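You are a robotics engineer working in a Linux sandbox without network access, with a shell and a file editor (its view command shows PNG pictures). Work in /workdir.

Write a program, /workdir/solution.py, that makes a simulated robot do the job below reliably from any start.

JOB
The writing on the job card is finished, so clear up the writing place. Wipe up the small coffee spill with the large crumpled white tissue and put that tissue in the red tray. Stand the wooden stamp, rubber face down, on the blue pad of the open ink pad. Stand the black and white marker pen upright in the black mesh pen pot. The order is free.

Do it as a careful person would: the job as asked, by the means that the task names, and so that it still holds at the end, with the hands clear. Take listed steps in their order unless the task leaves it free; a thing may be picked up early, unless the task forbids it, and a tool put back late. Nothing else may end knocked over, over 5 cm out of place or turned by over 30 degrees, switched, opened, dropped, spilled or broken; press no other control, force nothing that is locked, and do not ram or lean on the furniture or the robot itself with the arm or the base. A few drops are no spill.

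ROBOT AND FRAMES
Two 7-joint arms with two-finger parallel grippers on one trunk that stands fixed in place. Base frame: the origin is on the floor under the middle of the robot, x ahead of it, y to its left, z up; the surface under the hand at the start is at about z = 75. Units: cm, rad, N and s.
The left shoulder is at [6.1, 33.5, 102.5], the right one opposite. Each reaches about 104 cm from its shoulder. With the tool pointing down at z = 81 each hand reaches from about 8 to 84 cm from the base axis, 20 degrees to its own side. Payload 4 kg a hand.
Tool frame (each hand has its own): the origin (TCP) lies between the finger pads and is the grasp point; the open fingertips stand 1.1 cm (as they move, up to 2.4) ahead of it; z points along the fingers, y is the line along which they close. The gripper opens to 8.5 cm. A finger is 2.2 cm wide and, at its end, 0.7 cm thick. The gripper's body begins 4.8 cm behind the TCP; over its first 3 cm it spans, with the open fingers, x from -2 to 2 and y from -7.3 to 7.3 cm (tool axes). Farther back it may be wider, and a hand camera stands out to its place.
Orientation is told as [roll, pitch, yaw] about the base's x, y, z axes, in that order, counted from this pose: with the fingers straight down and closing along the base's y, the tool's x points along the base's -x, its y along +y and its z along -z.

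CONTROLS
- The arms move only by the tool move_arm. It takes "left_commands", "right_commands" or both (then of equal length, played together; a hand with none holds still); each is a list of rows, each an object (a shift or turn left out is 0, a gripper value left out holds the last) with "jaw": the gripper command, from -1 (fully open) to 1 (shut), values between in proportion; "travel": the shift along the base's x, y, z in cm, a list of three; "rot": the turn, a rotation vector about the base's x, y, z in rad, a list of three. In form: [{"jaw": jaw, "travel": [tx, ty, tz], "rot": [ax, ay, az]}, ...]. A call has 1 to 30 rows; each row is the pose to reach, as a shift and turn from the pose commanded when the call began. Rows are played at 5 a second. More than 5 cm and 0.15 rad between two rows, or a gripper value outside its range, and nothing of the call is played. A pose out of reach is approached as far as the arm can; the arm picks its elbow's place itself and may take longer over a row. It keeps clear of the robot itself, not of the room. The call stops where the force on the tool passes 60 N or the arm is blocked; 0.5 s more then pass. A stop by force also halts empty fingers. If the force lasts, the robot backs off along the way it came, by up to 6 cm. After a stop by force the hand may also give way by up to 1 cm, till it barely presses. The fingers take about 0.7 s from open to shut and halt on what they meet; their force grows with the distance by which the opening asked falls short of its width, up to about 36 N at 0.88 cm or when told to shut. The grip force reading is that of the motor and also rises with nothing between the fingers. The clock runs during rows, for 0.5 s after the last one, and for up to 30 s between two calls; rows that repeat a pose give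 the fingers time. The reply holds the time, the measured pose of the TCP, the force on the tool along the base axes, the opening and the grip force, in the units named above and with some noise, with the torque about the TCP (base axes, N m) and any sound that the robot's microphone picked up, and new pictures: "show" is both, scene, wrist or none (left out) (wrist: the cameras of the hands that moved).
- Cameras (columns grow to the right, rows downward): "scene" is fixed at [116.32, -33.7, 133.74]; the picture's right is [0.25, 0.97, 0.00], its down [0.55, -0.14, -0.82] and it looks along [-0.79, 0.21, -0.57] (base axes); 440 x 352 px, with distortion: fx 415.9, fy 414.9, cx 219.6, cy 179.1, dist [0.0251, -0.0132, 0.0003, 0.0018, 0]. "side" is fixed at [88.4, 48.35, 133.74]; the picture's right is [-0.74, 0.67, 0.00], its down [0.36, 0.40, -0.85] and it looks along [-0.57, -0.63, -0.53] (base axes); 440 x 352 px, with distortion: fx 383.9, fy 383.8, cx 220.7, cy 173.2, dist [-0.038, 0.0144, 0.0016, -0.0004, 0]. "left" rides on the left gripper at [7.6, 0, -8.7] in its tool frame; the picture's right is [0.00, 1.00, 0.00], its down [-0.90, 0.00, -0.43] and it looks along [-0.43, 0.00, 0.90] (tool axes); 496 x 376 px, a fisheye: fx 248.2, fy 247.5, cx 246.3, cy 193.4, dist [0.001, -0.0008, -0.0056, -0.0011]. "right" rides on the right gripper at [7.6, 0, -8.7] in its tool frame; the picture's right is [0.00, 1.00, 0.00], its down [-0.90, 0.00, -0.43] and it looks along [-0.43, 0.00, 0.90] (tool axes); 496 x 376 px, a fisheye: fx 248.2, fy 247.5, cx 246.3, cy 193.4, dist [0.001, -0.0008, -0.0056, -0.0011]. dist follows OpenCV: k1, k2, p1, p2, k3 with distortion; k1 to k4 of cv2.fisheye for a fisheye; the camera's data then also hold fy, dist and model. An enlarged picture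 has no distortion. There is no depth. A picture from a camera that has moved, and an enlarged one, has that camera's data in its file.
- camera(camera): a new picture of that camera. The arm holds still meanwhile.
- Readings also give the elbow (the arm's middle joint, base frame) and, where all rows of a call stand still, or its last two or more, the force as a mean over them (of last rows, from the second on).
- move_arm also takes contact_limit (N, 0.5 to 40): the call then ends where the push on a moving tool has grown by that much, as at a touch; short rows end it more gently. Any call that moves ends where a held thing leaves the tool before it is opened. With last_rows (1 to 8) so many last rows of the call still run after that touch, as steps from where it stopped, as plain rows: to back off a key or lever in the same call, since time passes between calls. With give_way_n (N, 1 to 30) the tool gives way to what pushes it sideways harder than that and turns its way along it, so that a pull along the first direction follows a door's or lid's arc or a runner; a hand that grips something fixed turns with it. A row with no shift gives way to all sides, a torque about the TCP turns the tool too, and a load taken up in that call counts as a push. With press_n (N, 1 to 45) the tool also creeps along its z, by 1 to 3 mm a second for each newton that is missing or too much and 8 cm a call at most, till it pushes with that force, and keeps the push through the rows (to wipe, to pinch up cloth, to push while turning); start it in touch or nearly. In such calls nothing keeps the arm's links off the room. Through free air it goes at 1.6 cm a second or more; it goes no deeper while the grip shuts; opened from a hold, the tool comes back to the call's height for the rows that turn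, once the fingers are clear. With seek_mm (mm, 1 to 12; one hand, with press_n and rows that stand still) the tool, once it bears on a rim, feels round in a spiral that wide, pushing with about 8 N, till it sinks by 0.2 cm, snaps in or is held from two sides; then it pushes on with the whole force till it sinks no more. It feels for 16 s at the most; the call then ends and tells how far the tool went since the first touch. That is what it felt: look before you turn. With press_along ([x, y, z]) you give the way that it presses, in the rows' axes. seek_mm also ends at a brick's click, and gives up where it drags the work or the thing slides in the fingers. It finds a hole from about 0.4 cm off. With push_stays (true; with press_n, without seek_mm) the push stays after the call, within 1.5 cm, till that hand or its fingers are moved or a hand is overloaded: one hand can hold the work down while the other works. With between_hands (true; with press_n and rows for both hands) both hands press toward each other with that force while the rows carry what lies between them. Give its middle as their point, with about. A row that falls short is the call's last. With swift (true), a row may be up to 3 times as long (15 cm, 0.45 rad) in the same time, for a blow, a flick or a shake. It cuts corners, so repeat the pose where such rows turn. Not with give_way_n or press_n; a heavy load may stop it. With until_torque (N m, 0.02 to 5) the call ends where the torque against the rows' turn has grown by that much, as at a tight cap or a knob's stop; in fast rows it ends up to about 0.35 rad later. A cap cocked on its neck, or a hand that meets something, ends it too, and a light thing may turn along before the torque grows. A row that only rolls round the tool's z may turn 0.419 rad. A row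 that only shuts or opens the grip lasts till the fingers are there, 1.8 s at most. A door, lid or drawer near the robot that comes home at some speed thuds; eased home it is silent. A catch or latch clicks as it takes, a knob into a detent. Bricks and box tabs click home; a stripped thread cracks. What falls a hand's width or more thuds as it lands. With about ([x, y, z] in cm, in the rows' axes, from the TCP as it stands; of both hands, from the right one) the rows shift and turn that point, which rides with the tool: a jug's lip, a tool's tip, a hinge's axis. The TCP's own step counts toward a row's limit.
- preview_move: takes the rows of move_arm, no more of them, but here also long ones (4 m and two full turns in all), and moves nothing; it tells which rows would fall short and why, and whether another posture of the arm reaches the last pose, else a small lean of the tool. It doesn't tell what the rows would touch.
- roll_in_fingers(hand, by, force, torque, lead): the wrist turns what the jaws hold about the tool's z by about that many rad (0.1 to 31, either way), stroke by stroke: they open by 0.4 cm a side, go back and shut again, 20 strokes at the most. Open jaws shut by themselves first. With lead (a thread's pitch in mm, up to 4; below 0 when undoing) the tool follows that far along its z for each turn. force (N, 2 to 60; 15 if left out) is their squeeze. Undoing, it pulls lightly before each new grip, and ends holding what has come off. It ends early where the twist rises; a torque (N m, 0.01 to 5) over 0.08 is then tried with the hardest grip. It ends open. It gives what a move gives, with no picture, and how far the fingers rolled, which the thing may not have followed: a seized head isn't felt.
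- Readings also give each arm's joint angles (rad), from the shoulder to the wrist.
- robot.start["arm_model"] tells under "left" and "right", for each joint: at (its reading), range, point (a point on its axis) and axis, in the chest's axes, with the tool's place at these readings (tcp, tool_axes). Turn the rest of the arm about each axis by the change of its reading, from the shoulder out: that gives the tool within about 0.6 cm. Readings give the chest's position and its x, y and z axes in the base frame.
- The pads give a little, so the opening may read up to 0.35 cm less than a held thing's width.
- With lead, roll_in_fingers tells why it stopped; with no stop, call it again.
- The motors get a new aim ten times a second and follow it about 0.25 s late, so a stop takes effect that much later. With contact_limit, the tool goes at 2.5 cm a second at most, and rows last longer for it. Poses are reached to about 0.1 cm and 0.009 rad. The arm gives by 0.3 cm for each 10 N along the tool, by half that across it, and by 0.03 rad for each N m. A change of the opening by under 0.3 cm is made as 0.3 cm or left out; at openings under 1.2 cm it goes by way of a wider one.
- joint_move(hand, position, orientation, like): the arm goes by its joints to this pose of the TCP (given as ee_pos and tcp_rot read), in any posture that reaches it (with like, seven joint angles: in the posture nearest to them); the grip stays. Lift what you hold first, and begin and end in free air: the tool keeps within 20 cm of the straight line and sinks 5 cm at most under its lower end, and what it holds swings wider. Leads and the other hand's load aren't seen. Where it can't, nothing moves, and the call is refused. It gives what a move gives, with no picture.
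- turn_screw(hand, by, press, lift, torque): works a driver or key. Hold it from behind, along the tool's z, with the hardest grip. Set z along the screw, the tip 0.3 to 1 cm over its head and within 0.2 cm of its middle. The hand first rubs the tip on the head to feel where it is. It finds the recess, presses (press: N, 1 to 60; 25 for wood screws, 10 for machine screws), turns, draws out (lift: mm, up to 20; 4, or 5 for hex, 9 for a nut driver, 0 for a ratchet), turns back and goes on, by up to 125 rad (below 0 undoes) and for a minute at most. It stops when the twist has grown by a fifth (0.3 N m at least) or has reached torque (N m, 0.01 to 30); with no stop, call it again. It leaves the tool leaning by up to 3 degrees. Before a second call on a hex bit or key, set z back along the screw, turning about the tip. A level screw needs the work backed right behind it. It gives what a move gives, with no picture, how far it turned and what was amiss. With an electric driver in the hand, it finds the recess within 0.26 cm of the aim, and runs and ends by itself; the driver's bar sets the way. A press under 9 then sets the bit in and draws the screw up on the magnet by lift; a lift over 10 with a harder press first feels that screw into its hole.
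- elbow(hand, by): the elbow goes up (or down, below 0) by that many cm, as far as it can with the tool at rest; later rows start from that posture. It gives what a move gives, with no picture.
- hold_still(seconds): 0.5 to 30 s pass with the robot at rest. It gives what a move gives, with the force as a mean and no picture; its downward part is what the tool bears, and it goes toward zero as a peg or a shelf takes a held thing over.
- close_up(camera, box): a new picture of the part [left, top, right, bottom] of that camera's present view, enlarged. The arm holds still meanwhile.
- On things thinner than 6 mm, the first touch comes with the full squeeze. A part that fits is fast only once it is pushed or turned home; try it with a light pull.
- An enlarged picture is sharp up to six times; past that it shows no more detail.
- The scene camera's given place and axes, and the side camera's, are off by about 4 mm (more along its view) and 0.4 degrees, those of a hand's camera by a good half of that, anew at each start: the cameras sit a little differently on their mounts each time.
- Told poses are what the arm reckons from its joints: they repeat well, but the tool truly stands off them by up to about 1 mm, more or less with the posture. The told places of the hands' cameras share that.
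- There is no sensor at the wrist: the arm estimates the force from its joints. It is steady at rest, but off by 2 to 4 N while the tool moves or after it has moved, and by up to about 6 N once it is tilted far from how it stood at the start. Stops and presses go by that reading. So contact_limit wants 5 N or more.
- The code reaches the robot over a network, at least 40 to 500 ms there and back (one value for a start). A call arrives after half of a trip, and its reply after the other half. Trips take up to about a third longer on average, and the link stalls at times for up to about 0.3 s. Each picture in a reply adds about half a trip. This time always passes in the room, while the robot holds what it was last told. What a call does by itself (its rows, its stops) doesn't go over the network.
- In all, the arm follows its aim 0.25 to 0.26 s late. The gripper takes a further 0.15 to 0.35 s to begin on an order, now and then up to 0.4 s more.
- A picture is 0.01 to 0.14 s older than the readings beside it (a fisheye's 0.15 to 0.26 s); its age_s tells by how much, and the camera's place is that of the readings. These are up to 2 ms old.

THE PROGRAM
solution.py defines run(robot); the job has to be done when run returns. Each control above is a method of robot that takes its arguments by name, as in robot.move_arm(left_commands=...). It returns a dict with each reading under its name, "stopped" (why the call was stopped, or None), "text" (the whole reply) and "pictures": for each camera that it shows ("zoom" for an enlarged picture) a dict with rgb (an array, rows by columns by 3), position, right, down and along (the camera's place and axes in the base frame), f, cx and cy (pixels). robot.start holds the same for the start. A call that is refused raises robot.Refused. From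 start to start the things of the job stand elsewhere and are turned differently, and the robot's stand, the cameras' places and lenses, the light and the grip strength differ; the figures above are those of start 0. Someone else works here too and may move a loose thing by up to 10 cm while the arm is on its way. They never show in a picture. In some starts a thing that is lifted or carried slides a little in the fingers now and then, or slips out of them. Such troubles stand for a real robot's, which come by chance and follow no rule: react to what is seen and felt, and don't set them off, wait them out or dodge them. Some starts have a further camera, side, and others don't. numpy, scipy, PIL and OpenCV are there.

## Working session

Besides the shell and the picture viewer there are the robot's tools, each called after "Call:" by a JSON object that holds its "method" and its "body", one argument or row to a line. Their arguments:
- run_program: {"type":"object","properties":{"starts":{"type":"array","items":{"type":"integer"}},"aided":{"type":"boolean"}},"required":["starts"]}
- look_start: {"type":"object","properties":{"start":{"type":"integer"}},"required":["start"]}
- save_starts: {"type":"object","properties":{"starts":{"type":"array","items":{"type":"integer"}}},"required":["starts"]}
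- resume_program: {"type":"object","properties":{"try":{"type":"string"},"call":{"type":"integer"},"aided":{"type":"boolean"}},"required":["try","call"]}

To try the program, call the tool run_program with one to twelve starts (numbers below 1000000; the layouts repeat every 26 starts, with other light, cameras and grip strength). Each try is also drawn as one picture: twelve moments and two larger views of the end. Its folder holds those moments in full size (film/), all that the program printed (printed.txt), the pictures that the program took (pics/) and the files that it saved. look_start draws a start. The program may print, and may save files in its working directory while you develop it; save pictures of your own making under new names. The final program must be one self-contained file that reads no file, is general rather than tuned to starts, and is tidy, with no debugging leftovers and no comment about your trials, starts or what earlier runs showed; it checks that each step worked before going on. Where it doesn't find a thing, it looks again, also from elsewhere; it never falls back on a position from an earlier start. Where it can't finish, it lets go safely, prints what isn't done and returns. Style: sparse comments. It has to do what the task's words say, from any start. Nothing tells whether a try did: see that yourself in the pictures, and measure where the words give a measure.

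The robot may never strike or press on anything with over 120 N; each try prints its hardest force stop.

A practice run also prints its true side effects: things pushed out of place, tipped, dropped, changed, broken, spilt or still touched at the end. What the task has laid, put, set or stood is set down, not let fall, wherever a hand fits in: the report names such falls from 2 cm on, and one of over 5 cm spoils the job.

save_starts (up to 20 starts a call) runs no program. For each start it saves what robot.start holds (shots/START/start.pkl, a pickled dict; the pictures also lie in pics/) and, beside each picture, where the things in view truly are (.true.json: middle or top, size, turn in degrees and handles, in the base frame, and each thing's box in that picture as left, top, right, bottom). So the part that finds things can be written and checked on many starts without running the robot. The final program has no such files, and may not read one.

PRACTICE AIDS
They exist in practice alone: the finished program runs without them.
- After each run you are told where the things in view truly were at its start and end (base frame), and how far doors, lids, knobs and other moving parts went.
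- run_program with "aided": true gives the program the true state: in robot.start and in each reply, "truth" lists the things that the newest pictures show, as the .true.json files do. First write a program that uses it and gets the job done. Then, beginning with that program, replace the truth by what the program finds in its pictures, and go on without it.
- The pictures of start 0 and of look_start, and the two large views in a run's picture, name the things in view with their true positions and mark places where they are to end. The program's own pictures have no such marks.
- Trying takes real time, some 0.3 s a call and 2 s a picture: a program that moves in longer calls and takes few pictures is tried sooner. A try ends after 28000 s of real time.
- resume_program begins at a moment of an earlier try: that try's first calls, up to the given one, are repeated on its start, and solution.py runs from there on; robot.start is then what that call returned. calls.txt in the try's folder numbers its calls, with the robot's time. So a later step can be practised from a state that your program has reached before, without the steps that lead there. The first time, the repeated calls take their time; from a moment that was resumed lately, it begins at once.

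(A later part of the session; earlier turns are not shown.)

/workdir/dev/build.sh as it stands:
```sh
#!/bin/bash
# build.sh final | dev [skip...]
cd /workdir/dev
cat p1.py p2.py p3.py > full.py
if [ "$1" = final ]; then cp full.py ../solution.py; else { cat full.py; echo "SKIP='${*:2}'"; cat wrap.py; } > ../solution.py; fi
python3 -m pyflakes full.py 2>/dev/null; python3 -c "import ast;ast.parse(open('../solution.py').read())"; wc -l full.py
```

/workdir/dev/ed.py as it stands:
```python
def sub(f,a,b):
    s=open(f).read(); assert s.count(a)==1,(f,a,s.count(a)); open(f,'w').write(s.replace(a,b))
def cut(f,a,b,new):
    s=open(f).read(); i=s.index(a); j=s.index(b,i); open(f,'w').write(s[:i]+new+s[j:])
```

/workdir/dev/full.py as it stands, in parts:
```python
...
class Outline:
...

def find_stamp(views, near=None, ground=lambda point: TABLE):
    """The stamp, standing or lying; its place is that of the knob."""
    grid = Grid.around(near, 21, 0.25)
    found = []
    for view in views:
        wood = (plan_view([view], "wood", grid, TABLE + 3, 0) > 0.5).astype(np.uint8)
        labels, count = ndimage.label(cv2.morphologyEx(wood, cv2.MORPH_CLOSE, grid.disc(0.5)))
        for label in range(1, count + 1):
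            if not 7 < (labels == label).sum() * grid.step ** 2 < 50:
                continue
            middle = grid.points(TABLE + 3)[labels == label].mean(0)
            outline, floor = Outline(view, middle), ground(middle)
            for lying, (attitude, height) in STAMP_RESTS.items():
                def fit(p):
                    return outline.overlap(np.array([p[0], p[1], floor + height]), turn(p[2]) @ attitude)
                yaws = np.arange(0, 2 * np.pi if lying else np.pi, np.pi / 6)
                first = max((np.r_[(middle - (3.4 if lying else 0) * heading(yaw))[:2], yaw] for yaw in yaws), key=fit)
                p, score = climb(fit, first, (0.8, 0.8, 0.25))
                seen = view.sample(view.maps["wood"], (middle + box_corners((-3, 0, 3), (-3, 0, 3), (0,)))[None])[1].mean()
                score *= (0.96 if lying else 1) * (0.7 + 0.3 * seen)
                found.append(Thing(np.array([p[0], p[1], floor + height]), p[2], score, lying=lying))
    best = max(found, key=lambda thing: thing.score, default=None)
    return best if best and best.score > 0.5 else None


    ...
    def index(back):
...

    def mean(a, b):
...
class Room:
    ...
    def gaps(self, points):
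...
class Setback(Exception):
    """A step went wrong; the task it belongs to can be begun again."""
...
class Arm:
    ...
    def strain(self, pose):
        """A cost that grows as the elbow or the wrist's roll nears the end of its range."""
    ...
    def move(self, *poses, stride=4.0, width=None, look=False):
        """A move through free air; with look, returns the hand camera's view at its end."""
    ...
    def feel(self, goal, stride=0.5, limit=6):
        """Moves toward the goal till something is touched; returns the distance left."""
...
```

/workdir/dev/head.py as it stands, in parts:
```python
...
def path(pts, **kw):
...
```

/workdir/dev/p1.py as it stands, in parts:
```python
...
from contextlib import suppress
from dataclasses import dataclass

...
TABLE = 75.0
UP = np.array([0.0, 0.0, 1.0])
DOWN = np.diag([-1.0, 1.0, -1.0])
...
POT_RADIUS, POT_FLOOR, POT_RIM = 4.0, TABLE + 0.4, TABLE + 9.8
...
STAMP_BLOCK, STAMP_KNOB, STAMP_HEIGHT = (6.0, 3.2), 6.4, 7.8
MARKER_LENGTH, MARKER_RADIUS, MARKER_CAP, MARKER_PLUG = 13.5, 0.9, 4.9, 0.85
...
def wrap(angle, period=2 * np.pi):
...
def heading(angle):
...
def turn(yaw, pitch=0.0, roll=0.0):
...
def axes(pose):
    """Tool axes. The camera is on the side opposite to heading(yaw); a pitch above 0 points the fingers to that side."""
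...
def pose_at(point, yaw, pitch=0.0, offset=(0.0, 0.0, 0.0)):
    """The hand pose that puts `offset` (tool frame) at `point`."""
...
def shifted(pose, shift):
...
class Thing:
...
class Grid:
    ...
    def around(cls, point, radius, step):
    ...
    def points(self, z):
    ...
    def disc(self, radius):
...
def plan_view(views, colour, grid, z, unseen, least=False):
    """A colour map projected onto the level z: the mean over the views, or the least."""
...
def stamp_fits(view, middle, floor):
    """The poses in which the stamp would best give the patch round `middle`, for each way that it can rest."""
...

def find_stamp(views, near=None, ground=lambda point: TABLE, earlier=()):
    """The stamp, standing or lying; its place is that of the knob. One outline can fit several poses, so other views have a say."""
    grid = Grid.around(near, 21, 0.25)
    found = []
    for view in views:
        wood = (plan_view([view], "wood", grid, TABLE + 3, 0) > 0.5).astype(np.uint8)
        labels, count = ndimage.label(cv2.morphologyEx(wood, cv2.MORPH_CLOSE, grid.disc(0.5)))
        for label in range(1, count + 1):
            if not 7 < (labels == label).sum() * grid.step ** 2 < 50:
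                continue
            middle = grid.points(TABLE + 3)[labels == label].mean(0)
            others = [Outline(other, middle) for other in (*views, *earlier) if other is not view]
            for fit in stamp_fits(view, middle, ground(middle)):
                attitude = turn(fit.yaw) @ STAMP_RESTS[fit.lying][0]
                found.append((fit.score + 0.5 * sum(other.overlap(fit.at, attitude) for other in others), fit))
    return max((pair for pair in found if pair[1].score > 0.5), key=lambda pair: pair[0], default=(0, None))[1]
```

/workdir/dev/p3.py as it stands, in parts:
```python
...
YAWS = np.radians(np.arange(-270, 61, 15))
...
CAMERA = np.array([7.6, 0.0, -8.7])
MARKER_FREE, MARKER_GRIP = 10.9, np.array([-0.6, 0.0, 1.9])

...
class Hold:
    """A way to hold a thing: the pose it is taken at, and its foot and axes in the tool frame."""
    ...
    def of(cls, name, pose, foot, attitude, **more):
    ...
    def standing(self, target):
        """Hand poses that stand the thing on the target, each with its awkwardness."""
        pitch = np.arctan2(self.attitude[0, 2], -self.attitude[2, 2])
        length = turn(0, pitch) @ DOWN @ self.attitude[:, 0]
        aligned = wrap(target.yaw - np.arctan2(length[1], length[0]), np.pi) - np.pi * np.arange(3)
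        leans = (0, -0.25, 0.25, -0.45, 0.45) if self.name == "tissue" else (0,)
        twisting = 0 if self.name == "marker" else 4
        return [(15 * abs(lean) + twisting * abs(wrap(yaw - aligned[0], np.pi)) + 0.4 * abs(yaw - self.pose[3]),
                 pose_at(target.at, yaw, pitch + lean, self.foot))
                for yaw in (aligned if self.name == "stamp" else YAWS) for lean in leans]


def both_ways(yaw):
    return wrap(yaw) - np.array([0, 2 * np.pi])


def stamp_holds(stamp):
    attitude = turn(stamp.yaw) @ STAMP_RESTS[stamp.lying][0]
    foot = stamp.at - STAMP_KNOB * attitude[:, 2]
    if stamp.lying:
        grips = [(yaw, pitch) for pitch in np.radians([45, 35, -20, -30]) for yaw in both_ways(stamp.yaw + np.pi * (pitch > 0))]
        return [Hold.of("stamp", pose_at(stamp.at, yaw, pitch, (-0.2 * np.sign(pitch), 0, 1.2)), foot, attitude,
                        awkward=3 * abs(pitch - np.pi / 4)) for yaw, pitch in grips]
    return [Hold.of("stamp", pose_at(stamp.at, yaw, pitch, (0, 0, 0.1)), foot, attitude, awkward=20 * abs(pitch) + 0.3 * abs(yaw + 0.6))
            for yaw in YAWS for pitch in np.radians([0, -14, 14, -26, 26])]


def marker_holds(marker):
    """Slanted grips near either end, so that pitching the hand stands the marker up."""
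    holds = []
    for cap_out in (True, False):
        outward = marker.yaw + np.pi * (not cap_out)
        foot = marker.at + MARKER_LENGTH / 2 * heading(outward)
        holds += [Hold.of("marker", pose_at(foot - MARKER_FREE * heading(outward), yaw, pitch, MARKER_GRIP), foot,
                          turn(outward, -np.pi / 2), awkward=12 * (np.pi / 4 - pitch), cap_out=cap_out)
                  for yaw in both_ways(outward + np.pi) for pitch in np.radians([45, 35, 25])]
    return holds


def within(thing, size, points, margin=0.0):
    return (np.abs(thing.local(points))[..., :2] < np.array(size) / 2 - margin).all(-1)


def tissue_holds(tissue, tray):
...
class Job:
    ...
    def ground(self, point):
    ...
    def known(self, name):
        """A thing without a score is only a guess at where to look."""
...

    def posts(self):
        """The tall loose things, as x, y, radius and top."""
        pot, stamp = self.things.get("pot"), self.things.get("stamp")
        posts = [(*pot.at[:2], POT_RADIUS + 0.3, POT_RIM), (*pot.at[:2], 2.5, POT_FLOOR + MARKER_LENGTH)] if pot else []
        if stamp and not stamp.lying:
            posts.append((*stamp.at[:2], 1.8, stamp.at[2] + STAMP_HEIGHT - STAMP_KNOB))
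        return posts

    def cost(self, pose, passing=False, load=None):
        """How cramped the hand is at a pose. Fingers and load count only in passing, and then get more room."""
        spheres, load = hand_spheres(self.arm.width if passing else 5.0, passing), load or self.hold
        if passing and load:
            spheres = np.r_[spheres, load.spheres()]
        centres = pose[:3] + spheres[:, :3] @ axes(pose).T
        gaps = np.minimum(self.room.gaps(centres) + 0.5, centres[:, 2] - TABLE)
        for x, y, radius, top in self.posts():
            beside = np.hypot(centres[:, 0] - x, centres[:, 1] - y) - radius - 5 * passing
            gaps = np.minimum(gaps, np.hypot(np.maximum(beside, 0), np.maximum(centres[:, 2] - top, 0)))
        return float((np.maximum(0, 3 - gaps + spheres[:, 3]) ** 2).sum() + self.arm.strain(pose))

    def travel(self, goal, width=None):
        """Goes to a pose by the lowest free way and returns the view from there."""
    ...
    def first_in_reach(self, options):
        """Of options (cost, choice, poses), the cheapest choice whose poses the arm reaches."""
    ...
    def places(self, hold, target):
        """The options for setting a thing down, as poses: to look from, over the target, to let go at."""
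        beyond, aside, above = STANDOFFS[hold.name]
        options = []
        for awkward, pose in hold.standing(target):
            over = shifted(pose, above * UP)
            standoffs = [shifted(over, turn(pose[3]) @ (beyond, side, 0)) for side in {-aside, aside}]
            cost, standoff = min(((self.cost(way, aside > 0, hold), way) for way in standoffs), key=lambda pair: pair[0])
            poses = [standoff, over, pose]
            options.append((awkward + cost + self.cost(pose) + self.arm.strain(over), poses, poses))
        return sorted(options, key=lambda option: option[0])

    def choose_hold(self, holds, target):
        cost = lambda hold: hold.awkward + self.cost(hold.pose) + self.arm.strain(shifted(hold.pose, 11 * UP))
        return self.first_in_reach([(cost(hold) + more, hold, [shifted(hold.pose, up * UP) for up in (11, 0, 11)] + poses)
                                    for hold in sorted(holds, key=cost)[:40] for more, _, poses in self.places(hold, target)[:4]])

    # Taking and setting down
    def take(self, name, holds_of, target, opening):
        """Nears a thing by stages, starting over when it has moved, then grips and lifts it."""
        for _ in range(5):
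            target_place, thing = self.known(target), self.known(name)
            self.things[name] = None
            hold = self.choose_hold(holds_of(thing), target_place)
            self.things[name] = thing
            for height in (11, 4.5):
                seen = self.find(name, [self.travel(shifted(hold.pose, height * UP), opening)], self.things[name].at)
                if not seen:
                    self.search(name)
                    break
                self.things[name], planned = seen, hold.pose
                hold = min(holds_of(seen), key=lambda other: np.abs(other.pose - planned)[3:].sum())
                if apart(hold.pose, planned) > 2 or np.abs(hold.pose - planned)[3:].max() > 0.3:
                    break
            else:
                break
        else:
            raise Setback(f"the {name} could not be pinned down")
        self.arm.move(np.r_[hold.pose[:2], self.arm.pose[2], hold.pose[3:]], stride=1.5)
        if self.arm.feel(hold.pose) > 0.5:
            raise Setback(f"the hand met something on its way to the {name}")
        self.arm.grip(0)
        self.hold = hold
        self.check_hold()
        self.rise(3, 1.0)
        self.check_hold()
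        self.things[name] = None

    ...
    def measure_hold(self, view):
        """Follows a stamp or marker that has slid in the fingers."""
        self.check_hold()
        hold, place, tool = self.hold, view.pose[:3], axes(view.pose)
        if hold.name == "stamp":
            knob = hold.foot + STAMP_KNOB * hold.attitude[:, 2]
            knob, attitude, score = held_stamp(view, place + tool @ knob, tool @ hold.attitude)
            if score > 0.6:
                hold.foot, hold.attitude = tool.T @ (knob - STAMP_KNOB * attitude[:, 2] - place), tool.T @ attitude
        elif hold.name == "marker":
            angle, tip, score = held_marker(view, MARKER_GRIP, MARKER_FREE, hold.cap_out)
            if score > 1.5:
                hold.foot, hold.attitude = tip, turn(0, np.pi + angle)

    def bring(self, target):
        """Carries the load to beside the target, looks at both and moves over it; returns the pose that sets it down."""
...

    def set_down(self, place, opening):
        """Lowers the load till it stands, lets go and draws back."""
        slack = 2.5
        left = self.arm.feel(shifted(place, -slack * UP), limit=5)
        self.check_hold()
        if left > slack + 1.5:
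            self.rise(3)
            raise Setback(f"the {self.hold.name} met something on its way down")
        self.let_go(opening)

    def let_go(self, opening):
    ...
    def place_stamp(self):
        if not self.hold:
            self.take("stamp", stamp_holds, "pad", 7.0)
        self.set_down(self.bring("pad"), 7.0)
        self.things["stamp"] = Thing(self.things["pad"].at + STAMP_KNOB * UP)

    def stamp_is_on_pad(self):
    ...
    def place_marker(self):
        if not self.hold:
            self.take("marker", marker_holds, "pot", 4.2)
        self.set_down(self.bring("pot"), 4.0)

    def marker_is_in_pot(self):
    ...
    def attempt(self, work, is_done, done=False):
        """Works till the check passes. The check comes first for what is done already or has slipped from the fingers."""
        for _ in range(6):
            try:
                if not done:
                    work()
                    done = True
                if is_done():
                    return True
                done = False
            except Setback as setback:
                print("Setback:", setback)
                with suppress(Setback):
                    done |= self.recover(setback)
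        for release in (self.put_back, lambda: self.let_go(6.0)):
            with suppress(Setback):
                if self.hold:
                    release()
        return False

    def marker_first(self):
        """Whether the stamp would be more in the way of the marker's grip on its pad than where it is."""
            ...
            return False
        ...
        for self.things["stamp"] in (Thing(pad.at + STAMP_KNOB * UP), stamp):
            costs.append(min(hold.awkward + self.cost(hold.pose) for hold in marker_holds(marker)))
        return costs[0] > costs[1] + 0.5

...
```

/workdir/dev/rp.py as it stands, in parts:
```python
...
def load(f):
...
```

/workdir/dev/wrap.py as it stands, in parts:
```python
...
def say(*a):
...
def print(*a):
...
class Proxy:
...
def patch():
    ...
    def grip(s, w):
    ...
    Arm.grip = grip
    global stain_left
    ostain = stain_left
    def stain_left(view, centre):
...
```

```bash
cd /workdir/dev && cat > m2.py <<'E'
from ed import *
s=open('p1.py').read(); s=s[:s.index('def find_stamp(')]+'''def find_stamp(views, near=None, ground=lambda point: TABLE):
    """The stamp, standing or lying; its place is that of the knob."""
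    grid = Grid.around(near, 21, 0.25)
    found = []
    for view in views:
        wood = (plan_view([view], "wood", grid, TABLE + 3, 0) > 0.5).astype(np.uint8)
        labels, count = ndimage.label(cv2.morphologyEx(wood, cv2.MORPH_CLOSE, grid.disc(0.5)))
        for label in range(1, count + 1):
            if 7 < (labels == label).sum() * grid.step ** 2 < 50:
                middle = grid.points(TABLE + 3)[labels == label].mean(0)
                found += stamp_fits(view, middle, ground(middle))
    best = max(found, key=lambda thing: thing.score, default=None)
    return best if best and best.score > 0.5 else None
'''
open('p1.py','w').write(s)
sub('p1.py','from dataclasses import dataclass','from dataclasses import dataclass, replace')

sub('p3.py','MARKER_FREE, MARKER_GRIP = 10.9, np.array([-0.6, 0.0, 1.9])','''MARKER_GRIP = np.array([-0.6, 0.0, 1.9])
FINGER_HEEL = np.array([1.1, 0.0, -0.9])  # the part of the fingers that would first meet the pot's rim''')
cut('p3.py','''        aligned = wrap(target.yaw''','def both_ways','''        aligned = wrap(target.yaw - np.arctan2(length[1], length[0]), np.pi) - np.pi * np.arange(3)
        if self.name == "marker":  # past the pot's middle, which leaves room for the fingers
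            return [(0.4 * abs(yaw - self.pose[3]), pose_at(target.at + 1.2 * heading(yaw), yaw, pitch, self.foot)) for yaw in YAWS]
        if self.name == "stamp":  # one that was lying may be stood askew first
            askew = [(8, yaw) for yaw in YAWS if abs(pitch) > 0.6]
            return [(more + 0.4 * abs(yaw - self.pose[3]), pose_at(target.at, yaw, pitch, self.foot))
                    for more, yaw in [(0, yaw) for yaw in aligned] + askew]
        return [(15 * abs(lean) + 4 * abs(wrap(yaw - aligned[0], np.pi)) + 0.4 * abs(yaw - self.pose[3]),
                 pose_at(target.at, yaw, pitch + lean, self.foot)) for yaw in YAWS for lean in (0, -0.25, 0.25, -0.45, 0.45)]


''')
cut('p3.py','''        grips = [(yaw, pitch) for pitch in np.radians([45, 35, -20, -30])''','''    return [Hold.of("stamp", pose_at(stamp.at, yaw, pitch, (0, 0, 0.1))''','''        return [Hold.of("stamp", pose_at(stamp.at, yaw, pitch, (-0.2, 0, 1.2)), foot, attitude, awkward=12 * (np.pi / 4 - pitch))
                for yaw in both_ways(stamp.yaw + np.pi) for pitch in np.radians([45, 35])]
''')
cut('p3.py','def marker_holds','def within','''def marker_holds(marker):
    """Slanted grips, so that pitching the hand stands the marker up; as near its middle as the pot's depth allows."""
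    holds = []
    for cap_out in (True, False):
        outward = marker.yaw + np.pi * (not cap_out)
        foot = marker.at + MARKER_LENGTH / 2 * heading(outward)
        for pitch in np.radians([45, 35, 25]):
            free = POT_RIM - POT_FLOOR + 0.1 - (turn(0, pitch - np.pi / 2) @ DOWN @ (FINGER_HEEL - MARKER_GRIP))[2]
            if not cap_out:
                free = max(free, MARKER_LENGTH - MARKER_CAP + 0.9)
            holds += [Hold.of("marker", pose_at(foot - free * heading(outward), yaw, pitch, MARKER_GRIP), foot, turn(outward, -np.pi / 2),
                              awkward=12 * (np.pi / 4 - pitch) + (not cap_out), cap_out=cap_out) for yaw in both_ways(outward + np.pi)]
    return holds


''')
sub('p3.py','''    def posts(self):
        """The tall loose things, as x, y, radius and top."""
        pot, stamp = self.things.get("pot"), self.things.get("stamp")
        posts = [(*pot.at[:2], POT_RADIUS + 0.3, POT_RIM), (*pot.at[:2], 2.5, POT_FLOOR + MARKER_LENGTH)] if pot else []
''','''    def posts(self, load=None):
        """The tall loose things, as x, y, radius and top."""
        pot, stamp = self.things.get("pot"), self.things.get("stamp")
        posts = [(*pot.at[:2], POT_RADIUS + 0.3, POT_RIM)] if pot else []
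        if pot and not (load and load.name == "marker"):
            posts.append((*pot.at[:2], 2.5, POT_FLOOR + MARKER_LENGTH))
''')
sub('p3.py','for x, y, radius, top in self.posts():\n            beside','for x, y, radius, top in self.posts(load):\n            beside')
sub('p3.py','awkward + cost + self.cost(pose) + self.arm.strain(over)','awkward + cost + self.cost(pose, load=hold) + self.arm.strain(over)')
sub('p3.py','''    def choose_hold(self, holds, target):
        cost = lambda hold: hold.awkward + self.cost(hold.pose) + self.arm.strain(shifted(hold.pose, 11 * UP))
        return self.first_in_reach([(cost(hold) + more, hold, [shifted(hold.pose, up * UP) for up in (11, 0, 11)] + poses)
                                    for hold in sorted(holds, key=cost)[:40] for more, _, poses in self.places(hold, target)[:4]])
''','''    def hold_cost(self, hold):
        return hold.awkward + self.cost(hold.pose) + self.arm.strain(shifted(hold.pose, 11 * UP))

    def choose_hold(self, holds, target):
        return self.first_in_reach([(self.hold_cost(hold) + more, hold, [shifted(hold.pose, up * UP) for up in (11, 0, 11)] + poses)
                                    for hold in sorted(holds, key=self.hold_cost)[:40] for more, _, poses in self.places(hold, target)[:4]])
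''')
sub('p3.py','''            target_place, thing = self.known(target), self.known(name)
''','''            target_place, thing = self.known(target), self.known(name)
            if thing.lying and self.turn_stamp(thing):
                continue
''')
sub('p3.py','''            angle, tip, score = held_marker(view, MARKER_GRIP, MARKER_FREE, hold.cap_out)
''','''            angle, tip, score = held_marker(view, MARKER_GRIP, np.linalg.norm(hold.foot - MARKER_GRIP), hold.cap_out)
''')
sub('p3.py','''    def set_down(self, place, opening):
        """Lowers the load till it stands, lets go and draws back."""
        slack = 2.5
        left''','''    def set_down(self, place, opening, slack):
        """Lowers the load till it stands, at most `slack` below its place, lets go and draws back."""
        left''')
sub('p3.py','''        if left > slack + 1.5:''','''        if left > max(slack, 0) + 1.5:''')
sub('p3.py','''        self.set_down(self.bring("pad"), 7.0)
        self.things["stamp"] = Thing(self.things["pad"].at + STAMP_KNOB * UP)
''','''        self.set_down(self.bring("pad"), 7.0, 2.5)
        self.things["stamp"] = Thing(self.things["pad"].at + STAMP_KNOB * UP)

    def turn_stamp(self, stamp):
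        """Turns the lying stamp about its knob, if that makes a slanted grip much easier; returns whether it did."""
        def cost(yaw):
            foot = stamp.at + 5.5 * heading(yaw)
            return (min(map(self.hold_cost, stamp_holds(replace(stamp, yaw=yaw)))) + abs(yaw - stamp.yaw)
                    - min(self.room.gaps(foot[None])[0], 4))
        turns = np.radians([-150, -120, -90, -60, 60, 90, 120, 150])
        change = min(turns, key=lambda change: cost(stamp.yaw + change))
        if cost(stamp.yaw) < cost(stamp.yaw + change) + 6:
            return False
        ways = [[pose_at(stamp.at + up * UP, yaw + turned, 0, (0, 0, 1.0)) for turned, up in ((0, 8), (0, 0), (0, 3), (change, 3), (change, 0))]
                for yaw in wrap(stamp.yaw, np.pi) - np.pi * np.arange(3)]
        over, start, *carry, end = self.first_in_reach([(sum(map(self.cost, way)), way, way) for way in ways])
        self.travel(over, 7.0)
        self.things["stamp"] = Thing(stamp.at)
        if self.arm.feel(start) > 0.5:
            raise Setback("the hand met something on its way to the stamp")
        self.arm.grip(0)
        self.arm.move(*carry, stride=1.5)
        self.arm.feel(shifted(end, -0.5 * UP))
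        self.let_go(7.0)
        return True
''')
sub('p3.py','''        self.set_down(self.bring("pot"), 4.0)
''','''        place = self.bring("pot")
        self.set_down(place, self.arm.width + 1.1, min(2.5, (place[:3] + axes(place) @ FINGER_HEEL)[2] - POT_RIM + 0.3))
''')
sub('p3.py','''            costs.append(min(hold.awkward + self.cost(hold.pose) for hold in marker_holds(marker)))''','''            costs.append(min(map(self.hold_cost, marker_holds(marker))))''')
sub('p3.py','        for _ in range(6):\n            try:\n                if not done:','        for _ in range(8):\n            try:\n                if not done:')
# logging of scores
sub('wrap.py','''    global stain_left
''','''    global held_marker
    ohm = held_marker
    def held_marker(view, grip, free, cap_out):
        r = ohm(view, grip, free, cap_out); say('held_marker', f'{np.degrees(r[0]):.0f} free {free:.1f} -> {np.linalg.norm(r[1] - grip):.1f} s{r[2]:.2f}', cap_out); return r
    global stain_left
''')
E
python3 m2.py && ./build.sh dev tissue && python3 - <<'E'
import sys; sys.path.insert(0,'/workdir/dev')
from rp import *
for h in marker_holds(Thing(np.array([45,11,75.9]),np.pi/2))[::2]: print(h.cap_out,np.round(h.pose,2),np.round(np.linalg.norm(h.foot-MARKER_GRIP),2))
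E
```

```text
1243 full.py
True [45.    8.11 77.67 -1.57  0.79] 8.72
True [45.    7.87 77.8  -1.57  0.61] 9.29
True [45.    7.63 77.88 -1.57  0.44] 9.86
False [45.   14.67 77.67  1.57  0.79] 9.5
False [45.   14.35 77.8   1.57  0.61] 9.5
False [45.   14.37 77.88  1.57  0.44] 9.86
```

Call:
{"method": "run_program", "body": {
  "starts": [52,58,62,72,74,75,76,77],
  "aided": true
}}

```text
start 52: the program ran to its end; ended at 132 s after 52 calls; force stops 0; side effects: none; picture: runs/034_start52/film.png
truly, at the start (base frame, cm): large crumpled tissue middle [60.1, 3.2, 76.3], its own corners [[65.7, 2.7, 77.1], [62.2, 1.9, 75.4], [55.2, 4.5, 75.0], [54.9, 4.6, 77.1]], 29% lying open; reject tray top [64.0, -39.2, 75.4], turned 0.0 degrees; rubber stamp middle [37.5, 11.5, 78.9], turned 76.0 degrees; ink pad top [50.3, -18.5, 76.4], turned 100.0 degrees; marker pen middle [50.0, 11.0, 75.9], turned 90.0 degrees; pen pot top [49.4, -41.0, 75.4], turned 133.0 degrees; pen pot middle [49.4, -41.0, 79.9], turned 133.0 degrees; packing carton right flap middle [67.3, -56.3, 86.3], turned to 5.0 degrees (shut -90.0, open 60.0); red reject tray middle [64.0, -39.2, 76.4], turned 0.0 degrees; white tub lid middle [80.0, -35.0, 82.9], turned 90.0 degrees; packing carton back flap middle [57.5, -70.5, 86.8], turned to 4.0 degrees (shut -90.0, open 60.0); white parts tub middle [80.0, -35.0, 79.0], turned 90.0 degrees; job card middle [50.0, 11.0, 75.0], turned -94.0 degrees; ink pad middle [46.7, -19.1, 75.8], turned 100.0 degrees; flask cup middle [79.0, 25.0, 98.2], turned 90.0 degrees; packing carton front flap middle [78.7, -69.4, 86.7], turned to 6.0 degrees (shut -90.0, open 60.0)
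truly, at the end (base frame, cm): large crumpled tissue middle [60.1, 3.2, 76.3], its own corners [[65.7, 2.7, 77.1], [62.2, 1.9, 75.4], [55.2, 4.5, 75.0], [54.9, 4.6, 77.1]], 29% lying open; reject tray top [64.0, -39.2, 75.4], turned 0.0 degrees; rubber stamp middle [50.3, -18.4, 80.3], turned 102.0 degrees; ink pad top [50.3, -18.5, 76.4], turned 100.0 degrees; marker pen middle [49.5, -41.8, 82.1], turned -80.0 degrees; pen pot top [49.4, -41.0, 75.4], turned 133.0 degrees; pen pot middle [49.4, -41.0, 79.9], turned 133.0 degrees; packing carton right flap middle [67.3, -56.3, 86.3], turned to 5.0 degrees (shut -90.0, open 60.0); red reject tray middle [64.0, -39.2, 76.4], turned 0.0 degrees; packing carton back flap middle [57.5, -70.5, 86.8], turned to 4.0 degrees (shut -90.0, open 60.0); ink pad middle [46.7, -19.1, 75.8], turned 100.0 degrees; white tub lid middle [80.0, -35.0, 82.9], turned 90.0 degrees; white parts tub middle [80.0, -35.0, 79.0], turned 90.0 degrees; packing carton middle [68.0, -70.0, 78.1], turned 93.0 degrees; packing carton front flap middle [78.7, -69.4, 86.7], turned to 6.0 degrees (shut -90.0, open 60.0); clear clip base middle [64.0, 55.1, 75.6], turned 78.0 degrees
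truly, parts that move: packing carton right flap turns from -90 (shut) to 60 (open) degrees: 5 at the start, 5 to 5 on the way, 5 at the end; packing carton back flap turns from -90 (shut) to 60 (open) degrees: 4 at the start, 4 to 4 on the way, 4 at the end; packing carton front flap turns from -90 (shut) to 60 (open) degrees: 6 at the start, 6 to 6 on the way, 6 at the end
Not done: the spill is not wiped up

start 58: the program ran to its end; ended at 99 s after 38 calls; force stops 0; side effects: none; picture: runs/034_start58/film.png
truly, at the start (base frame, cm): large crumpled tissue middle [50.1, 3.1, 76.3], its own corners [[55.7, 2.7, 77.1], [52.2, 1.9, 75.4], [45.2, 4.5, 75.0], [44.9, 4.5, 77.1]], 29% lying open; reject tray top [54.1, -36.7, 75.4], turned 31.0 degrees; rubber stamp middle [28.1, -7.3, 78.9], turned 114.0 degrees; ink pad top [41.0, -14.5, 76.4], turned -36.0 degrees; marker pen middle [40.0, 11.0, 75.9], turned 90.0 degrees; pen pot top [27.8, -44.5, 75.4], turned -18.0 degrees; packing carton right flap middle [57.3, -56.4, 86.3], turned to 5.0 degrees (shut -90.0, open 60.0); flask cup middle [69.0, 25.0, 98.2], turned 90.0 degrees; packing carton back flap middle [47.5, -70.6, 86.8], turned to 4.0 degrees (shut -90.0, open 60.0); mug middle [64.0, 11.0, 79.7], turned -130.0 degrees; red reject tray middle [54.1, -36.7, 76.4], turned 31.0 degrees; pen pot middle [27.8, -44.5, 79.9], turned -18.0 degrees; vacuum flask middle [69.0, 25.0, 87.6], turned 90.0 degrees; white tub lid middle [70.0, -35.0, 82.9], turned 90.0 degrees; packing carton front flap middle [68.7, -69.4, 86.7], turned to 6.0 degrees (shut -90.0, open 60.0); job card middle [40.0, 11.0, 75.0], turned -94.0 degrees
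truly, at the end (base frame, cm): large crumpled tissue middle [50.1, 3.1, 76.3], its own corners [[55.7, 2.7, 77.1], [52.2, 1.9, 75.4], [45.2, 4.5, 75.0], [44.9, 4.5, 77.1]], 29% lying open; reject tray top [54.1, -36.7, 75.4], turned 31.0 degrees; rubber stamp middle [41.1, -14.6, 80.3], turned 144.0 degrees; ink pad top [41.0, -14.5, 76.4], turned -36.0 degrees; marker pen middle [27.7, -45.0, 82.1], turned -159.0 degrees; pen pot top [27.8, -44.5, 75.4], turned -18.0 degrees; pen pot middle [27.8, -44.5, 79.9], turned -18.0 degrees; packing carton right flap middle [57.3, -56.4, 86.3], turned to 5.0 degrees (shut -90.0, open 60.0); packing carton back flap middle [47.5, -70.6, 86.8], turned to 4.0 degrees (shut -90.0, open 60.0); red reject tray middle [54.1, -36.7, 76.4], turned 31.0 degrees; clear clip base middle [54.0, 55.1, 75.6], turned 78.0 degrees; clear clip base middle [54.2, 45.9, 75.6], turned -3.0 degrees; clear clip base middle [55.9, 53.4, 75.7], turned -86.0 degrees; clear clip base middle [56.1, 50.1, 75.7], turned -21.0 degrees; clear clip base middle [54.6, 43.1, 75.7], turned 179.0 degrees; clear clip base middle [56.5, 47.5, 75.7], turned 175.0 degrees
truly, parts that move: packing carton right flap turns from -90 (shut) to 60 (open) degrees: 5 at the start, 5 to 5 on the way, 5 at the end; packing carton back flap turns from -90 (shut) to 60 (open) degrees: 4 at the start, 4 to 4 on the way, 4 at the end; packing carton front flap turns from -90 (shut) to 60 (open) degrees: 6 at the start, 6 to 6 on the way, 6 at the end
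Not done: the spill is not wiped up

start 62: the program ran to its end; ended at 99 s after 41 calls; force stops 0; side effects: none; picture: runs/034_start62/film.png
truly, at the start (base frame, cm): large crumpled tissue middle [55.1, 3.1, 76.3], its own corners [[60.7, 2.7, 77.1], [57.2, 1.9, 75.4], [50.2, 4.5, 75.0], [49.9, 4.6, 77.1]], 29% lying open; reject tray top [55.1, -34.5, 75.4], turned -101.0 degrees; rubber stamp middle [32.5, -25.1, 78.9], turned 126.0 degrees; ink pad top [41.2, -8.3, 76.4], turned -119.0 degrees; marker pen middle [45.0, 11.0, 75.9], turned 90.0 degrees; pen pot top [43.4, -52.5, 75.4], turned 19.0 degrees; packing carton right flap middle [62.3, -56.3, 86.3], turned to 5.0 degrees (shut -90.0, open 60.0); red reject tray middle [55.1, -34.5, 76.4], turned -101.0 degrees; pen pot middle [43.4, -52.5, 79.9], turned 19.0 degrees; white tub lid middle [75.0, -35.0, 82.9], turned 90.0 degrees; flask cup middle [74.0, 25.0, 98.2], turned 90.0 degrees; mug middle [69.0, 11.0, 79.7], turned -130.0 degrees; white parts tub middle [75.0, -35.0, 79.0], turned 90.0 degrees; packing carton back flap middle [52.5, -70.5, 86.8], turned to 4.0 degrees (shut -90.0, open 60.0); ink pad middle [44.4, -10.1, 75.8], turned -119.0 degrees; job card middle [45.0, 11.0, 75.0], turned -94.0 degrees
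truly, at the end (base frame, cm): large crumpled tissue middle [55.1, 3.1, 76.3], its own corners [[60.7, 2.7, 77.1], [57.2, 1.9, 75.4], [50.2, 4.5, 75.0], [49.9, 4.6, 77.1]], 29% lying open; reject tray top [55.1, -34.5, 75.4], turned -101.0 degrees; rubber stamp middle [41.6, -8.8, 80.3], turned 69.0 degrees; ink pad top [41.2, -8.3, 76.4], turned -119.0 degrees; marker pen middle [43.4, -53.2, 82.1], turned -95.0 degrees; pen pot top [43.4, -52.5, 75.4], turned 19.0 degrees; ink pad middle [44.4, -10.1, 75.8], turned -119.0 degrees; job card middle [45.0, 11.0, 75.0], turned -94.0 degrees; red reject tray middle [55.1, -34.5, 76.4], turned -101.0 degrees; mug middle [69.0, 11.0, 79.7], turned -130.0 degrees; clear clip base middle [59.0, 55.1, 75.6], turned 78.0 degrees; clear clip base middle [59.2, 46.0, 75.6], turned -3.0 degrees; clear clip base middle [60.9, 53.5, 75.7], turned -86.0 degrees; clear clip base middle [61.1, 50.1, 75.7], turned -21.0 degrees; clear clip base middle [59.6, 43.1, 75.7], turned 179.0 degrees; white tub lid middle [75.0, -35.0, 82.9], turned 90.0 degrees
truly, parts that move: packing carton right flap turns from -90 (shut) to 60 (open) degrees: 5 at the start, 5 to 5 on the way, 5 at the end; packing carton back flap turns from -90 (shut) to 60 (open) degrees: 4 at the start, 4 to 4 on the way, 4 at the end; packing carton front flap turns from -90 (shut) to 60 (open) degrees: 6 at the start, 6 to 6 on the way, 6 at the end; packing carton left flap turns from -90 (shut) to 60 (open) degrees: 7 at the start, 7 to 7 on the way, 7 at the end
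Not done: the spill is not wiped up

start 72: the program ran to its end; ended at 91 s after 38 calls; force stops 0; side effects: none; picture: runs/034_start72/film.png
truly, at the start (base frame, cm): large crumpled tissue middle [55.1, -1.9, 76.3], its own corners [[60.7, -2.3, 77.1], [57.2, -3.1, 75.4], [50.2, -0.5, 75.0], [49.9, -0.4, 77.1]], 29% lying open; reject tray top [61.9, -32.3, 75.4], turned -84.0 degrees; rubber stamp middle [39.6, -4.8, 78.9], turned 69.0 degrees; ink pad top [37.3, -16.5, 76.4], turned 114.0 degrees; marker pen middle [45.0, 6.0, 75.9], turned 90.0 degrees; pen pot top [37.9, -51.9, 75.4], turned -76.0 degrees; flask cup middle [74.0, 20.0, 98.2], turned 90.0 degrees; mug middle [69.0, 6.0, 79.7], turned -130.0 degrees; job card middle [45.0, 6.0, 75.0], turned -94.0 degrees; pen pot middle [37.9, -51.9, 79.9], turned -76.0 degrees; vacuum flask middle [74.0, 20.0, 87.6], turned 90.0 degrees; ink pad middle [34.0, -18.0, 75.8], turned 114.0 degrees; red reject tray middle [61.9, -32.3, 76.4], turned -84.0 degrees; packing carton right flap middle [62.3, -61.3, 86.3], turned to 5.0 degrees (shut -90.0, open 60.0); white tub lid middle [75.0, -40.0, 82.9], turned 90.0 degrees; white parts tub middle [75.0, -40.0, 79.0], turned 90.0 degrees
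truly, at the end (base frame, cm): large crumpled tissue middle [55.1, -1.9, 76.3], its own corners [[60.7, -2.3, 77.1], [57.2, -3.1, 75.4], [50.2, -0.5, 75.0], [49.9, -0.4, 77.1]], 29% lying open; reject tray top [61.9, -32.3, 75.4], turned -84.0 degrees; rubber stamp middle [37.3, -16.6, 80.3], turned 114.0 degrees; ink pad top [37.3, -16.5, 76.4], turned 114.0 degrees; marker pen middle [38.2, -52.4, 82.1], turned -136.0 degrees; pen pot top [37.9, -51.9, 75.4], turned -76.0 degrees; pen pot middle [37.9, -51.9, 79.9], turned -76.0 degrees; packing carton right flap middle [62.3, -61.3, 86.3], turned to 5.0 degrees (shut -90.0, open 60.0); packing carton back flap middle [52.5, -75.5, 86.8], turned to 4.0 degrees (shut -90.0, open 60.0); red reject tray middle [61.9, -32.3, 76.4], turned -84.0 degrees; clear clip base middle [59.0, 50.1, 75.6], turned 78.0 degrees; packing carton middle [63.0, -75.0, 78.1], turned 93.0 degrees; white tub lid middle [75.0, -40.0, 82.9], turned 90.0 degrees; clip thumb lever middle [57.7, 63.6, 75.8], turned to -0.0 degrees (shut 0.0, open 8.0); ink pad middle [34.0, -18.0, 75.8], turned 114.0 degrees; clear clip base middle [60.9, 48.5, 75.7], turned -86.0 degrees
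truly, parts that move: packing carton right flap turns from -90 (shut) to 60 (open) degrees: 5 at the start, 5 to 5 on the way, 5 at the end; clip thumb lever turns from 0 (shut) to 8 (open) degrees: -0 at the start, -0 to -0 on the way, -0 at the end; clip thumb lever turns from 0 (shut) to 8 (open) degrees: -0 at the start, -0 to -0 on the way, -0 at the end; clip thumb lever turns from 0 (shut) to 8 (open) degrees: -0 at the start, -0 to -0 on the way, -0 at the end; packing carton back flap turns from -90 (shut) to 60 (open) degrees: 4 at the start, 4 to 4 on the way, 4 at the end; packing carton front flap turns from -90 (shut) to 60 (open) degrees: 6 at the start, 6 to 6 on the way, 6 at the end
Not done: the spill is not wiped up

start 74: the program ran to its end; ended at 96 s after 38 calls; force stops 0; side effects: none; picture: runs/034_start74/film.png
truly, at the start (base frame, cm): large crumpled tissue middle [55.1, -1.9, 76.3], its own corners [[60.7, -2.3, 77.1], [57.2, -3.1, 75.4], [50.2, -0.5, 75.0], [49.9, -0.5, 77.1]], 29% lying open; reject tray top [59.0, -44.5, 75.4], turned 85.0 degrees; rubber stamp middle [34.2, -0.9, 78.9], turned 100.0 degrees; ink pad top [35.3, -22.4, 76.4], turned 13.0 degrees; marker pen middle [45.0, 6.0, 75.9], turned 90.0 degrees; pen pot top [45.4, -43.7, 75.4], turned 123.0 degrees; pen pot middle [45.4, -43.7, 79.9], turned 123.0 degrees; red reject tray middle [59.0, -44.5, 76.4], turned 85.0 degrees; job card middle [45.0, 6.0, 75.0], turned -94.0 degrees; packing carton right flap middle [62.3, -61.4, 86.3], turned to 5.0 degrees (shut -90.0, open 60.0); white tub lid middle [75.0, -40.0, 82.9], turned 90.0 degrees; ink pad middle [34.5, -18.9, 75.8], turned 13.0 degrees; white parts tub middle [75.0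, -40.0, 79.0], turned 90.0 degrees; packing carton back flap middle [52.5, -75.6, 86.8], turned to 4.0 degrees (shut -90.0, open 60.0); mug middle [69.0, 6.0, 79.7], turned -130.0 degrees; flask cup middle [74.0, 20.0, 98.2], turned 90.0 degrees
truly, at the end (base frame, cm): large crumpled tissue middle [55.1, -1.9, 76.3], its own corners [[60.7, -2.3, 77.1], [57.2, -3.1, 75.4], [50.2, -0.5, 75.0], [49.9, -0.5, 77.1]], 29% lying open; reject tray top [59.0, -44.5, 75.4], turned 85.0 degrees; rubber stamp middle [35.4, -22.4, 80.3], turned 13.0 degrees; ink pad top [35.3, -22.4, 76.4], turned 13.0 degrees; marker pen middle [45.6, -44.1, 82.1], turned -69.0 degrees; pen pot top [45.4, -43.7, 75.4], turned 123.0 degrees; pen pot middle [45.4, -43.7, 79.9], turned 123.0 degrees; packing carton right flap middle [62.3, -61.4, 86.3], turned to 5.0 degrees (shut -90.0, open 60.0); red reject tray middle [59.0, -44.5, 76.4], turned 85.0 degrees; white tub lid middle [75.0, -40.0, 82.9], turned 90.0 degrees; packing carton back flap middle [52.5, -75.6, 86.8], turned to 4.0 degrees (shut -90.0, open 60.0); ink pad middle [34.5, -18.9, 75.8], turned 13.0 degrees; white parts tub middle [75.0, -40.0, 79.0], turned 90.0 degrees; clear clip base middle [59.0, 50.1, 75.6], turned 78.0 degrees; clip thumb lever middle [57.7, 63.6, 75.8], turned to -0.0 degrees (shut 0.0, open 8.0); clear clip base middle [60.9, 48.4, 75.7], turned -86.0 degrees
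truly, parts that move: packing carton right flap turns from -90 (shut) to 60 (open) degrees: 5 at the start, 5 to 5 on the way, 5 at the end; packing carton back flap turns from -90 (shut) to 60 (open) degrees: 4 at the start, 4 to 4 on the way, 4 at the end; clip thumb lever turns from 0 (shut) to 8 (open) degrees: -0 at the start, -0 to -0 on the way, -0 at the end; clip thumb lever turns from 0 (shut) to 8 (open) degrees: -0 at the start, -0 to -0 on the way, -0 at the end; clip thumb lever turns from 0 (shut) to 8 (open) degrees: -0 at the start, -0 to -0 on the way, -0 at the end; packing carton front flap turns from -90 (shut) to 60 (open) degrees: 6 at the start, 6 to 6 on the way, 6 at the end
Not done: the spill is not wiped up

start 75: the program ran to its end; ended at 104 s after 38 calls; force stops 0; side effects: none; picture: runs/034_start75/film.png
truly, at the start (base frame, cm): large crumpled tissue middle [55.1, 3.1, 76.3], its own corners [[60.7, 2.7, 77.1], [57.2, 1.9, 75.4], [50.2, 4.5, 75.0], [49.9, 4.6, 77.1]], 29% lying open; reject tray top [57.5, -38.9, 75.4], turned -178.0 degrees; rubber stamp middle [35.6, 8.0, 78.9], turned -166.0 degrees; ink pad top [36.1, -17.8, 76.4], turned 93.0 degrees; marker pen middle [45.0, 11.0, 75.9], turned 90.0 degrees; pen pot top [42.6, -53.7, 75.4], turned -170.0 degrees; packing carton right flap middle [62.3, -56.3, 86.3], turned to 5.0 degrees (shut -90.0, open 60.0); pen pot middle [42.6, -53.7, 79.9], turned -170.0 degrees; red reject tray middle [57.5, -38.9, 76.4], turned -178.0 degrees; job card middle [45.0, 11.0, 75.0], turned -94.0 degrees; packing carton back flap middle [52.5, -70.5, 86.8], turned to 4.0 degrees (shut -90.0, open 60.0); white tub lid middle [75.0, -35.0, 82.9],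 turned 90.0 degrees; ink pad middle [32.5, -18.0, 75.8], turned 93.0 degrees; white parts tub middle [75.0, -35.0, 79.0], turned 90.0 degrees; packing carton front flap middle [73.7, -69.4, 86.7], turned to 6.0 degrees (shut -90.0, open 60.0); packing carton middle [63.0, -70.0, 78.1], turned 93.0 degrees
truly, at the end (base frame, cm): large crumpled tissue middle [55.1, 3.1, 76.3], its own corners [[60.7, 2.7, 77.1], [57.2, 1.9, 75.4], [50.2, 4.5, 75.0], [49.9, 4.6, 77.1]], 29% lying open; reject tray top [57.5, -38.9, 75.4], turned -178.0 degrees; rubber stamp middle [36.0, -17.8, 80.3], turned 92.0 degrees; ink pad top [36.1, -17.8, 76.4], turned 93.0 degrees; marker pen middle [42.7, -54.5, 82.1], turned -97.0 degrees; pen pot top [42.6, -53.7, 75.4], turned -170.0 degrees; pen pot middle [42.6, -53.7, 79.9], turned -170.0 degrees; packing carton back flap middle [52.5, -70.5, 86.8], turned to 4.0 degrees (shut -90.0, open 60.0); packing carton right flap middle [62.3, -56.3, 86.3], turned to 5.0 degrees (shut -90.0, open 60.0); red reject tray middle [57.5, -38.9, 76.4], turned -178.0 degrees; packing carton middle [63.0, -70.0, 78.1], turned 93.0 degrees; packing carton front flap middle [73.7, -69.4, 86.7], turned to 6.0 degrees (shut -90.0, open 60.0); packing carton left flap middle [63.8, -83.8, 86.3], turned to 7.0 degrees (shut -90.0, open 60.0); white tub lid middle [75.0, -35.0, 82.9], turned 90.0 degrees; clear clip base middle [59.2, 46.0, 75.6], turned -3.0 degrees; clear clip base middle [60.9, 53.5, 75.7], turned -86.0 degrees
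truly, parts that move: packing carton right flap turns from -90 (shut) to 60 (open) degrees: 5 at the start, 5 to 5 on the way, 5 at the end; packing carton back flap turns from -90 (shut) to 60 (open) degrees: 4 at the start, 4 to 4 on the way, 4 at the end; packing carton front flap turns from -90 (shut) to 60 (open) degrees: 6 at the start, 6 to 6 on the way, 6 at the end; clip thumb lever turns from 0 (shut) to 8 (open) degrees: -0 at the start, -0 to -0 on the way, -0 at the end; packing carton left flap turns from -90 (shut) to 60 (open) degrees: 7 at the start, 7 to 7 on the way, 7 at the end
Not done: the spill is not wiped up

start 76: the program ran to its end; ended at 118 s after 38 calls; force stops 0; side effects: none; picture: runs/034_start76/film.png
truly, at the start (base frame, cm): large crumpled tissue middle [50.1, -1.9, 76.3], its own corners [[55.7, -2.3, 77.1], [52.2, -3.1, 75.4], [45.2, -0.5, 75.0], [44.9, -0.4, 77.1]], 29% lying open; reject tray top [52.5, -47.3, 75.4], turned 49.0 degrees; rubber stamp middle [24.4, -15.9, 78.9], turned -31.0 degrees; ink pad top [37.0, -13.7, 76.4], turned -111.0 degrees; marker pen middle [40.0, 6.0, 75.9], turned 90.0 degrees; pen pot top [26.0, -29.6, 75.4], turned 172.0 degrees; flask cup middle [69.0, 20.0, 98.2], turned 90.0 degrees; packing carton right flap middle [57.3, -61.4, 86.3], turned to 5.0 degrees (shut -90.0, open 60.0); vacuum flask middle [69.0, 20.0, 87.6], turned 90.0 degrees; mug middle [64.0, 6.0, 79.7], turned -130.0 degrees; red reject tray middle [52.5, -47.3, 76.4], turned 49.0 degrees; pen pot middle [26.0, -29.6, 79.9], turned 172.0 degrees; packing carton back flap middle [47.5, -75.5, 86.8], turned to 4.0 degrees (shut -90.0, open 60.0); job card middle [40.0, 6.0, 75.0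], turned -94.0 degrees; white tub lid middle [70.0, -40.0, 82.9], turned 90.0 degrees; white parts tub middle [70.0, -40.0, 79.0], turned 90.0 degrees
truly, at the end (base frame, cm): large crumpled tissue middle [50.1, -1.9, 76.3], its own corners [[55.7, -2.3, 77.1], [52.2, -3.1, 75.4], [45.2, -0.5, 75.0], [44.9, -0.4, 77.1]], 29% lying open; reject tray top [52.5, -47.3, 75.4], turned 49.0 degrees; rubber stamp middle [36.9, -13.6, 80.3], turned -110.0 degrees; ink pad top [37.0, -13.7, 76.4], turned -111.0 degrees; marker pen middle [25.7, -30.5, 82.1], turned -132.0 degrees; pen pot top [26.0, -29.6, 75.4], turned 172.0 degrees; ink pad middle [40.4, -15.0, 75.8], turned -111.0 degrees; pen pot middle [26.0, -29.6, 79.9], turned 172.0 degrees; job card middle [40.0, 6.0, 75.0], turned -94.0 degrees; mug middle [64.0, 6.0, 79.7], turned -130.0 degrees; clear clip base middle [54.0, 50.1, 75.6], turned 78.0 degrees; red reject tray middle [52.5, -47.3, 76.4], turned 49.0 degrees; clip thumb lever middle [52.7, 63.6, 75.8], turned to -0.0 degrees (shut 0.0, open 8.0); clear clip base middle [55.9, 48.5, 75.7], turned -86.0 degrees; clear clip base middle [54.2, 41.0, 75.6], turned -3.0 degrees; clear clip base middle [56.1, 45.1, 75.7], turned -21.0 degrees
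truly, parts that move: packing carton right flap turns from -90 (shut) to 60 (open) degrees: 5 at the start, 5 to 5 on the way, 5 at the end; packing carton back flap turns from -90 (shut) to 60 (open) degrees: 4 at the start, 4 to 4 on the way, 4 at the end; clip thumb lever turns from 0 (shut) to 8 (open) degrees: -0 at the start, -0 to -0 on the way, -0 at the end
Not done: the spill is not wiped up

start 77: the program ran to its end; ended at 105 s after 41 calls; force stops 0; side effects: none; picture: runs/034_start77/film.png
truly, at the start (base frame, cm): large crumpled tissue middle [55.1, 3.1, 76.3], its own corners [[60.7, 2.7, 77.1], [57.2, 1.9, 75.4], [50.2, 4.5, 75.0], [49.9, 4.6, 77.1]], 29% lying open; reject tray top [48.5, -16.5, 75.4], turned -71.0 degrees; rubber stamp middle [36.9, 14.0, 78.9], turned 76.0 degrees; ink pad top [33.8, -18.7, 76.4], turned -1.0 degrees; marker pen middle [45.0, 11.0, 75.9], turned 90.0 degrees; pen pot top [59.2, -48.9, 75.4], turned -73.0 degrees; flask cup middle [74.0, 25.0, 98.2], turned 90.0 degrees; job card middle [45.0, 11.0, 75.0], turned -94.0 degrees; mug middle [69.0, 11.0, 79.7], turned -130.0 degrees; red reject tray middle [48.5, -16.5, 76.4], turned -71.0 degrees; vacuum flask middle [74.0, 25.0, 87.6], turned 90.0 degrees; ink pad middle [33.8, -15.1, 75.8], turned -1.0 degrees; pen pot middle [59.2, -48.9, 79.9], turned -73.0 degrees; white tub lid middle [75.0, -35.0, 82.9], turned 90.0 degrees; packing carton right flap middle [62.3, -56.3, 86.3], turned to 5.0 degrees (shut -90.0, open 60.0); white parts tub middle [75.0, -35.0, 79.0], turned 90.0 degrees
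truly, at the end (base frame, cm): large crumpled tissue middle [55.1, 3.1, 76.3], its own corners [[60.7, 2.7, 77.1], [57.2, 1.9, 75.4], [50.2, 4.5, 75.0], [49.9, 4.6, 77.1]], 29% lying open; reject tray top [48.5, -16.5, 75.4], turned -71.0 degrees; rubber stamp middle [33.9, -18.8, 80.3], turned -1.0 degrees; ink pad top [33.8, -18.7, 76.4], turned -1.0 degrees; marker pen middle [59.6, -49.7, 82.1], turned -80.0 degrees; pen pot top [59.2, -48.9, 75.4], turned -73.0 degrees; packing carton right flap middle [62.3, -56.3, 86.3], turned to 5.0 degrees (shut -90.0, open 60.0); pen pot middle [59.2, -48.9, 79.9], turned -73.0 degrees; packing carton back flap middle [52.5, -70.5, 86.8], turned to 4.0 degrees (shut -90.0, open 60.0); white tub lid middle [75.0, -35.0, 82.9], turned 90.0 degrees; packing carton front flap middle [73.7, -69.4, 86.7], turned to 6.0 degrees (shut -90.0, open 60.0); white parts tub middle [75.0, -35.0, 79.0], turned 90.0 degrees; packing carton middle [63.0, -70.0, 78.1], turned 93.0 degrees; packing carton left flap middle [63.8, -83.8, 86.3], turned to 7.0 degrees (shut -90.0, open 60.0); clear clip base middle [59.0, 55.1, 75.6], turned 78.0 degrees; clear clip base middle [59.2, 46.0, 75.6], turned -3.0 degrees
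truly, parts that move: packing carton right flap turns from -90 (shut) to 60 (open) degrees: 5 at the start, 5 to 5 on the way, 5 at the end; packing carton back flap turns from -90 (shut) to 60 (open) degrees: 4 at the start, 4 to 4 on the way, 4 at the end; packing carton front flap turns from -90 (shut) to 60 (open) degrees: 6 at the start, 6 to 6 on the way, 6 at the end; packing carton left flap turns from -90 (shut) to 60 (open) degrees: 7 at the start, 7 to 7 on the way, 7 at the end
Not done: the spill is not wiped up
```

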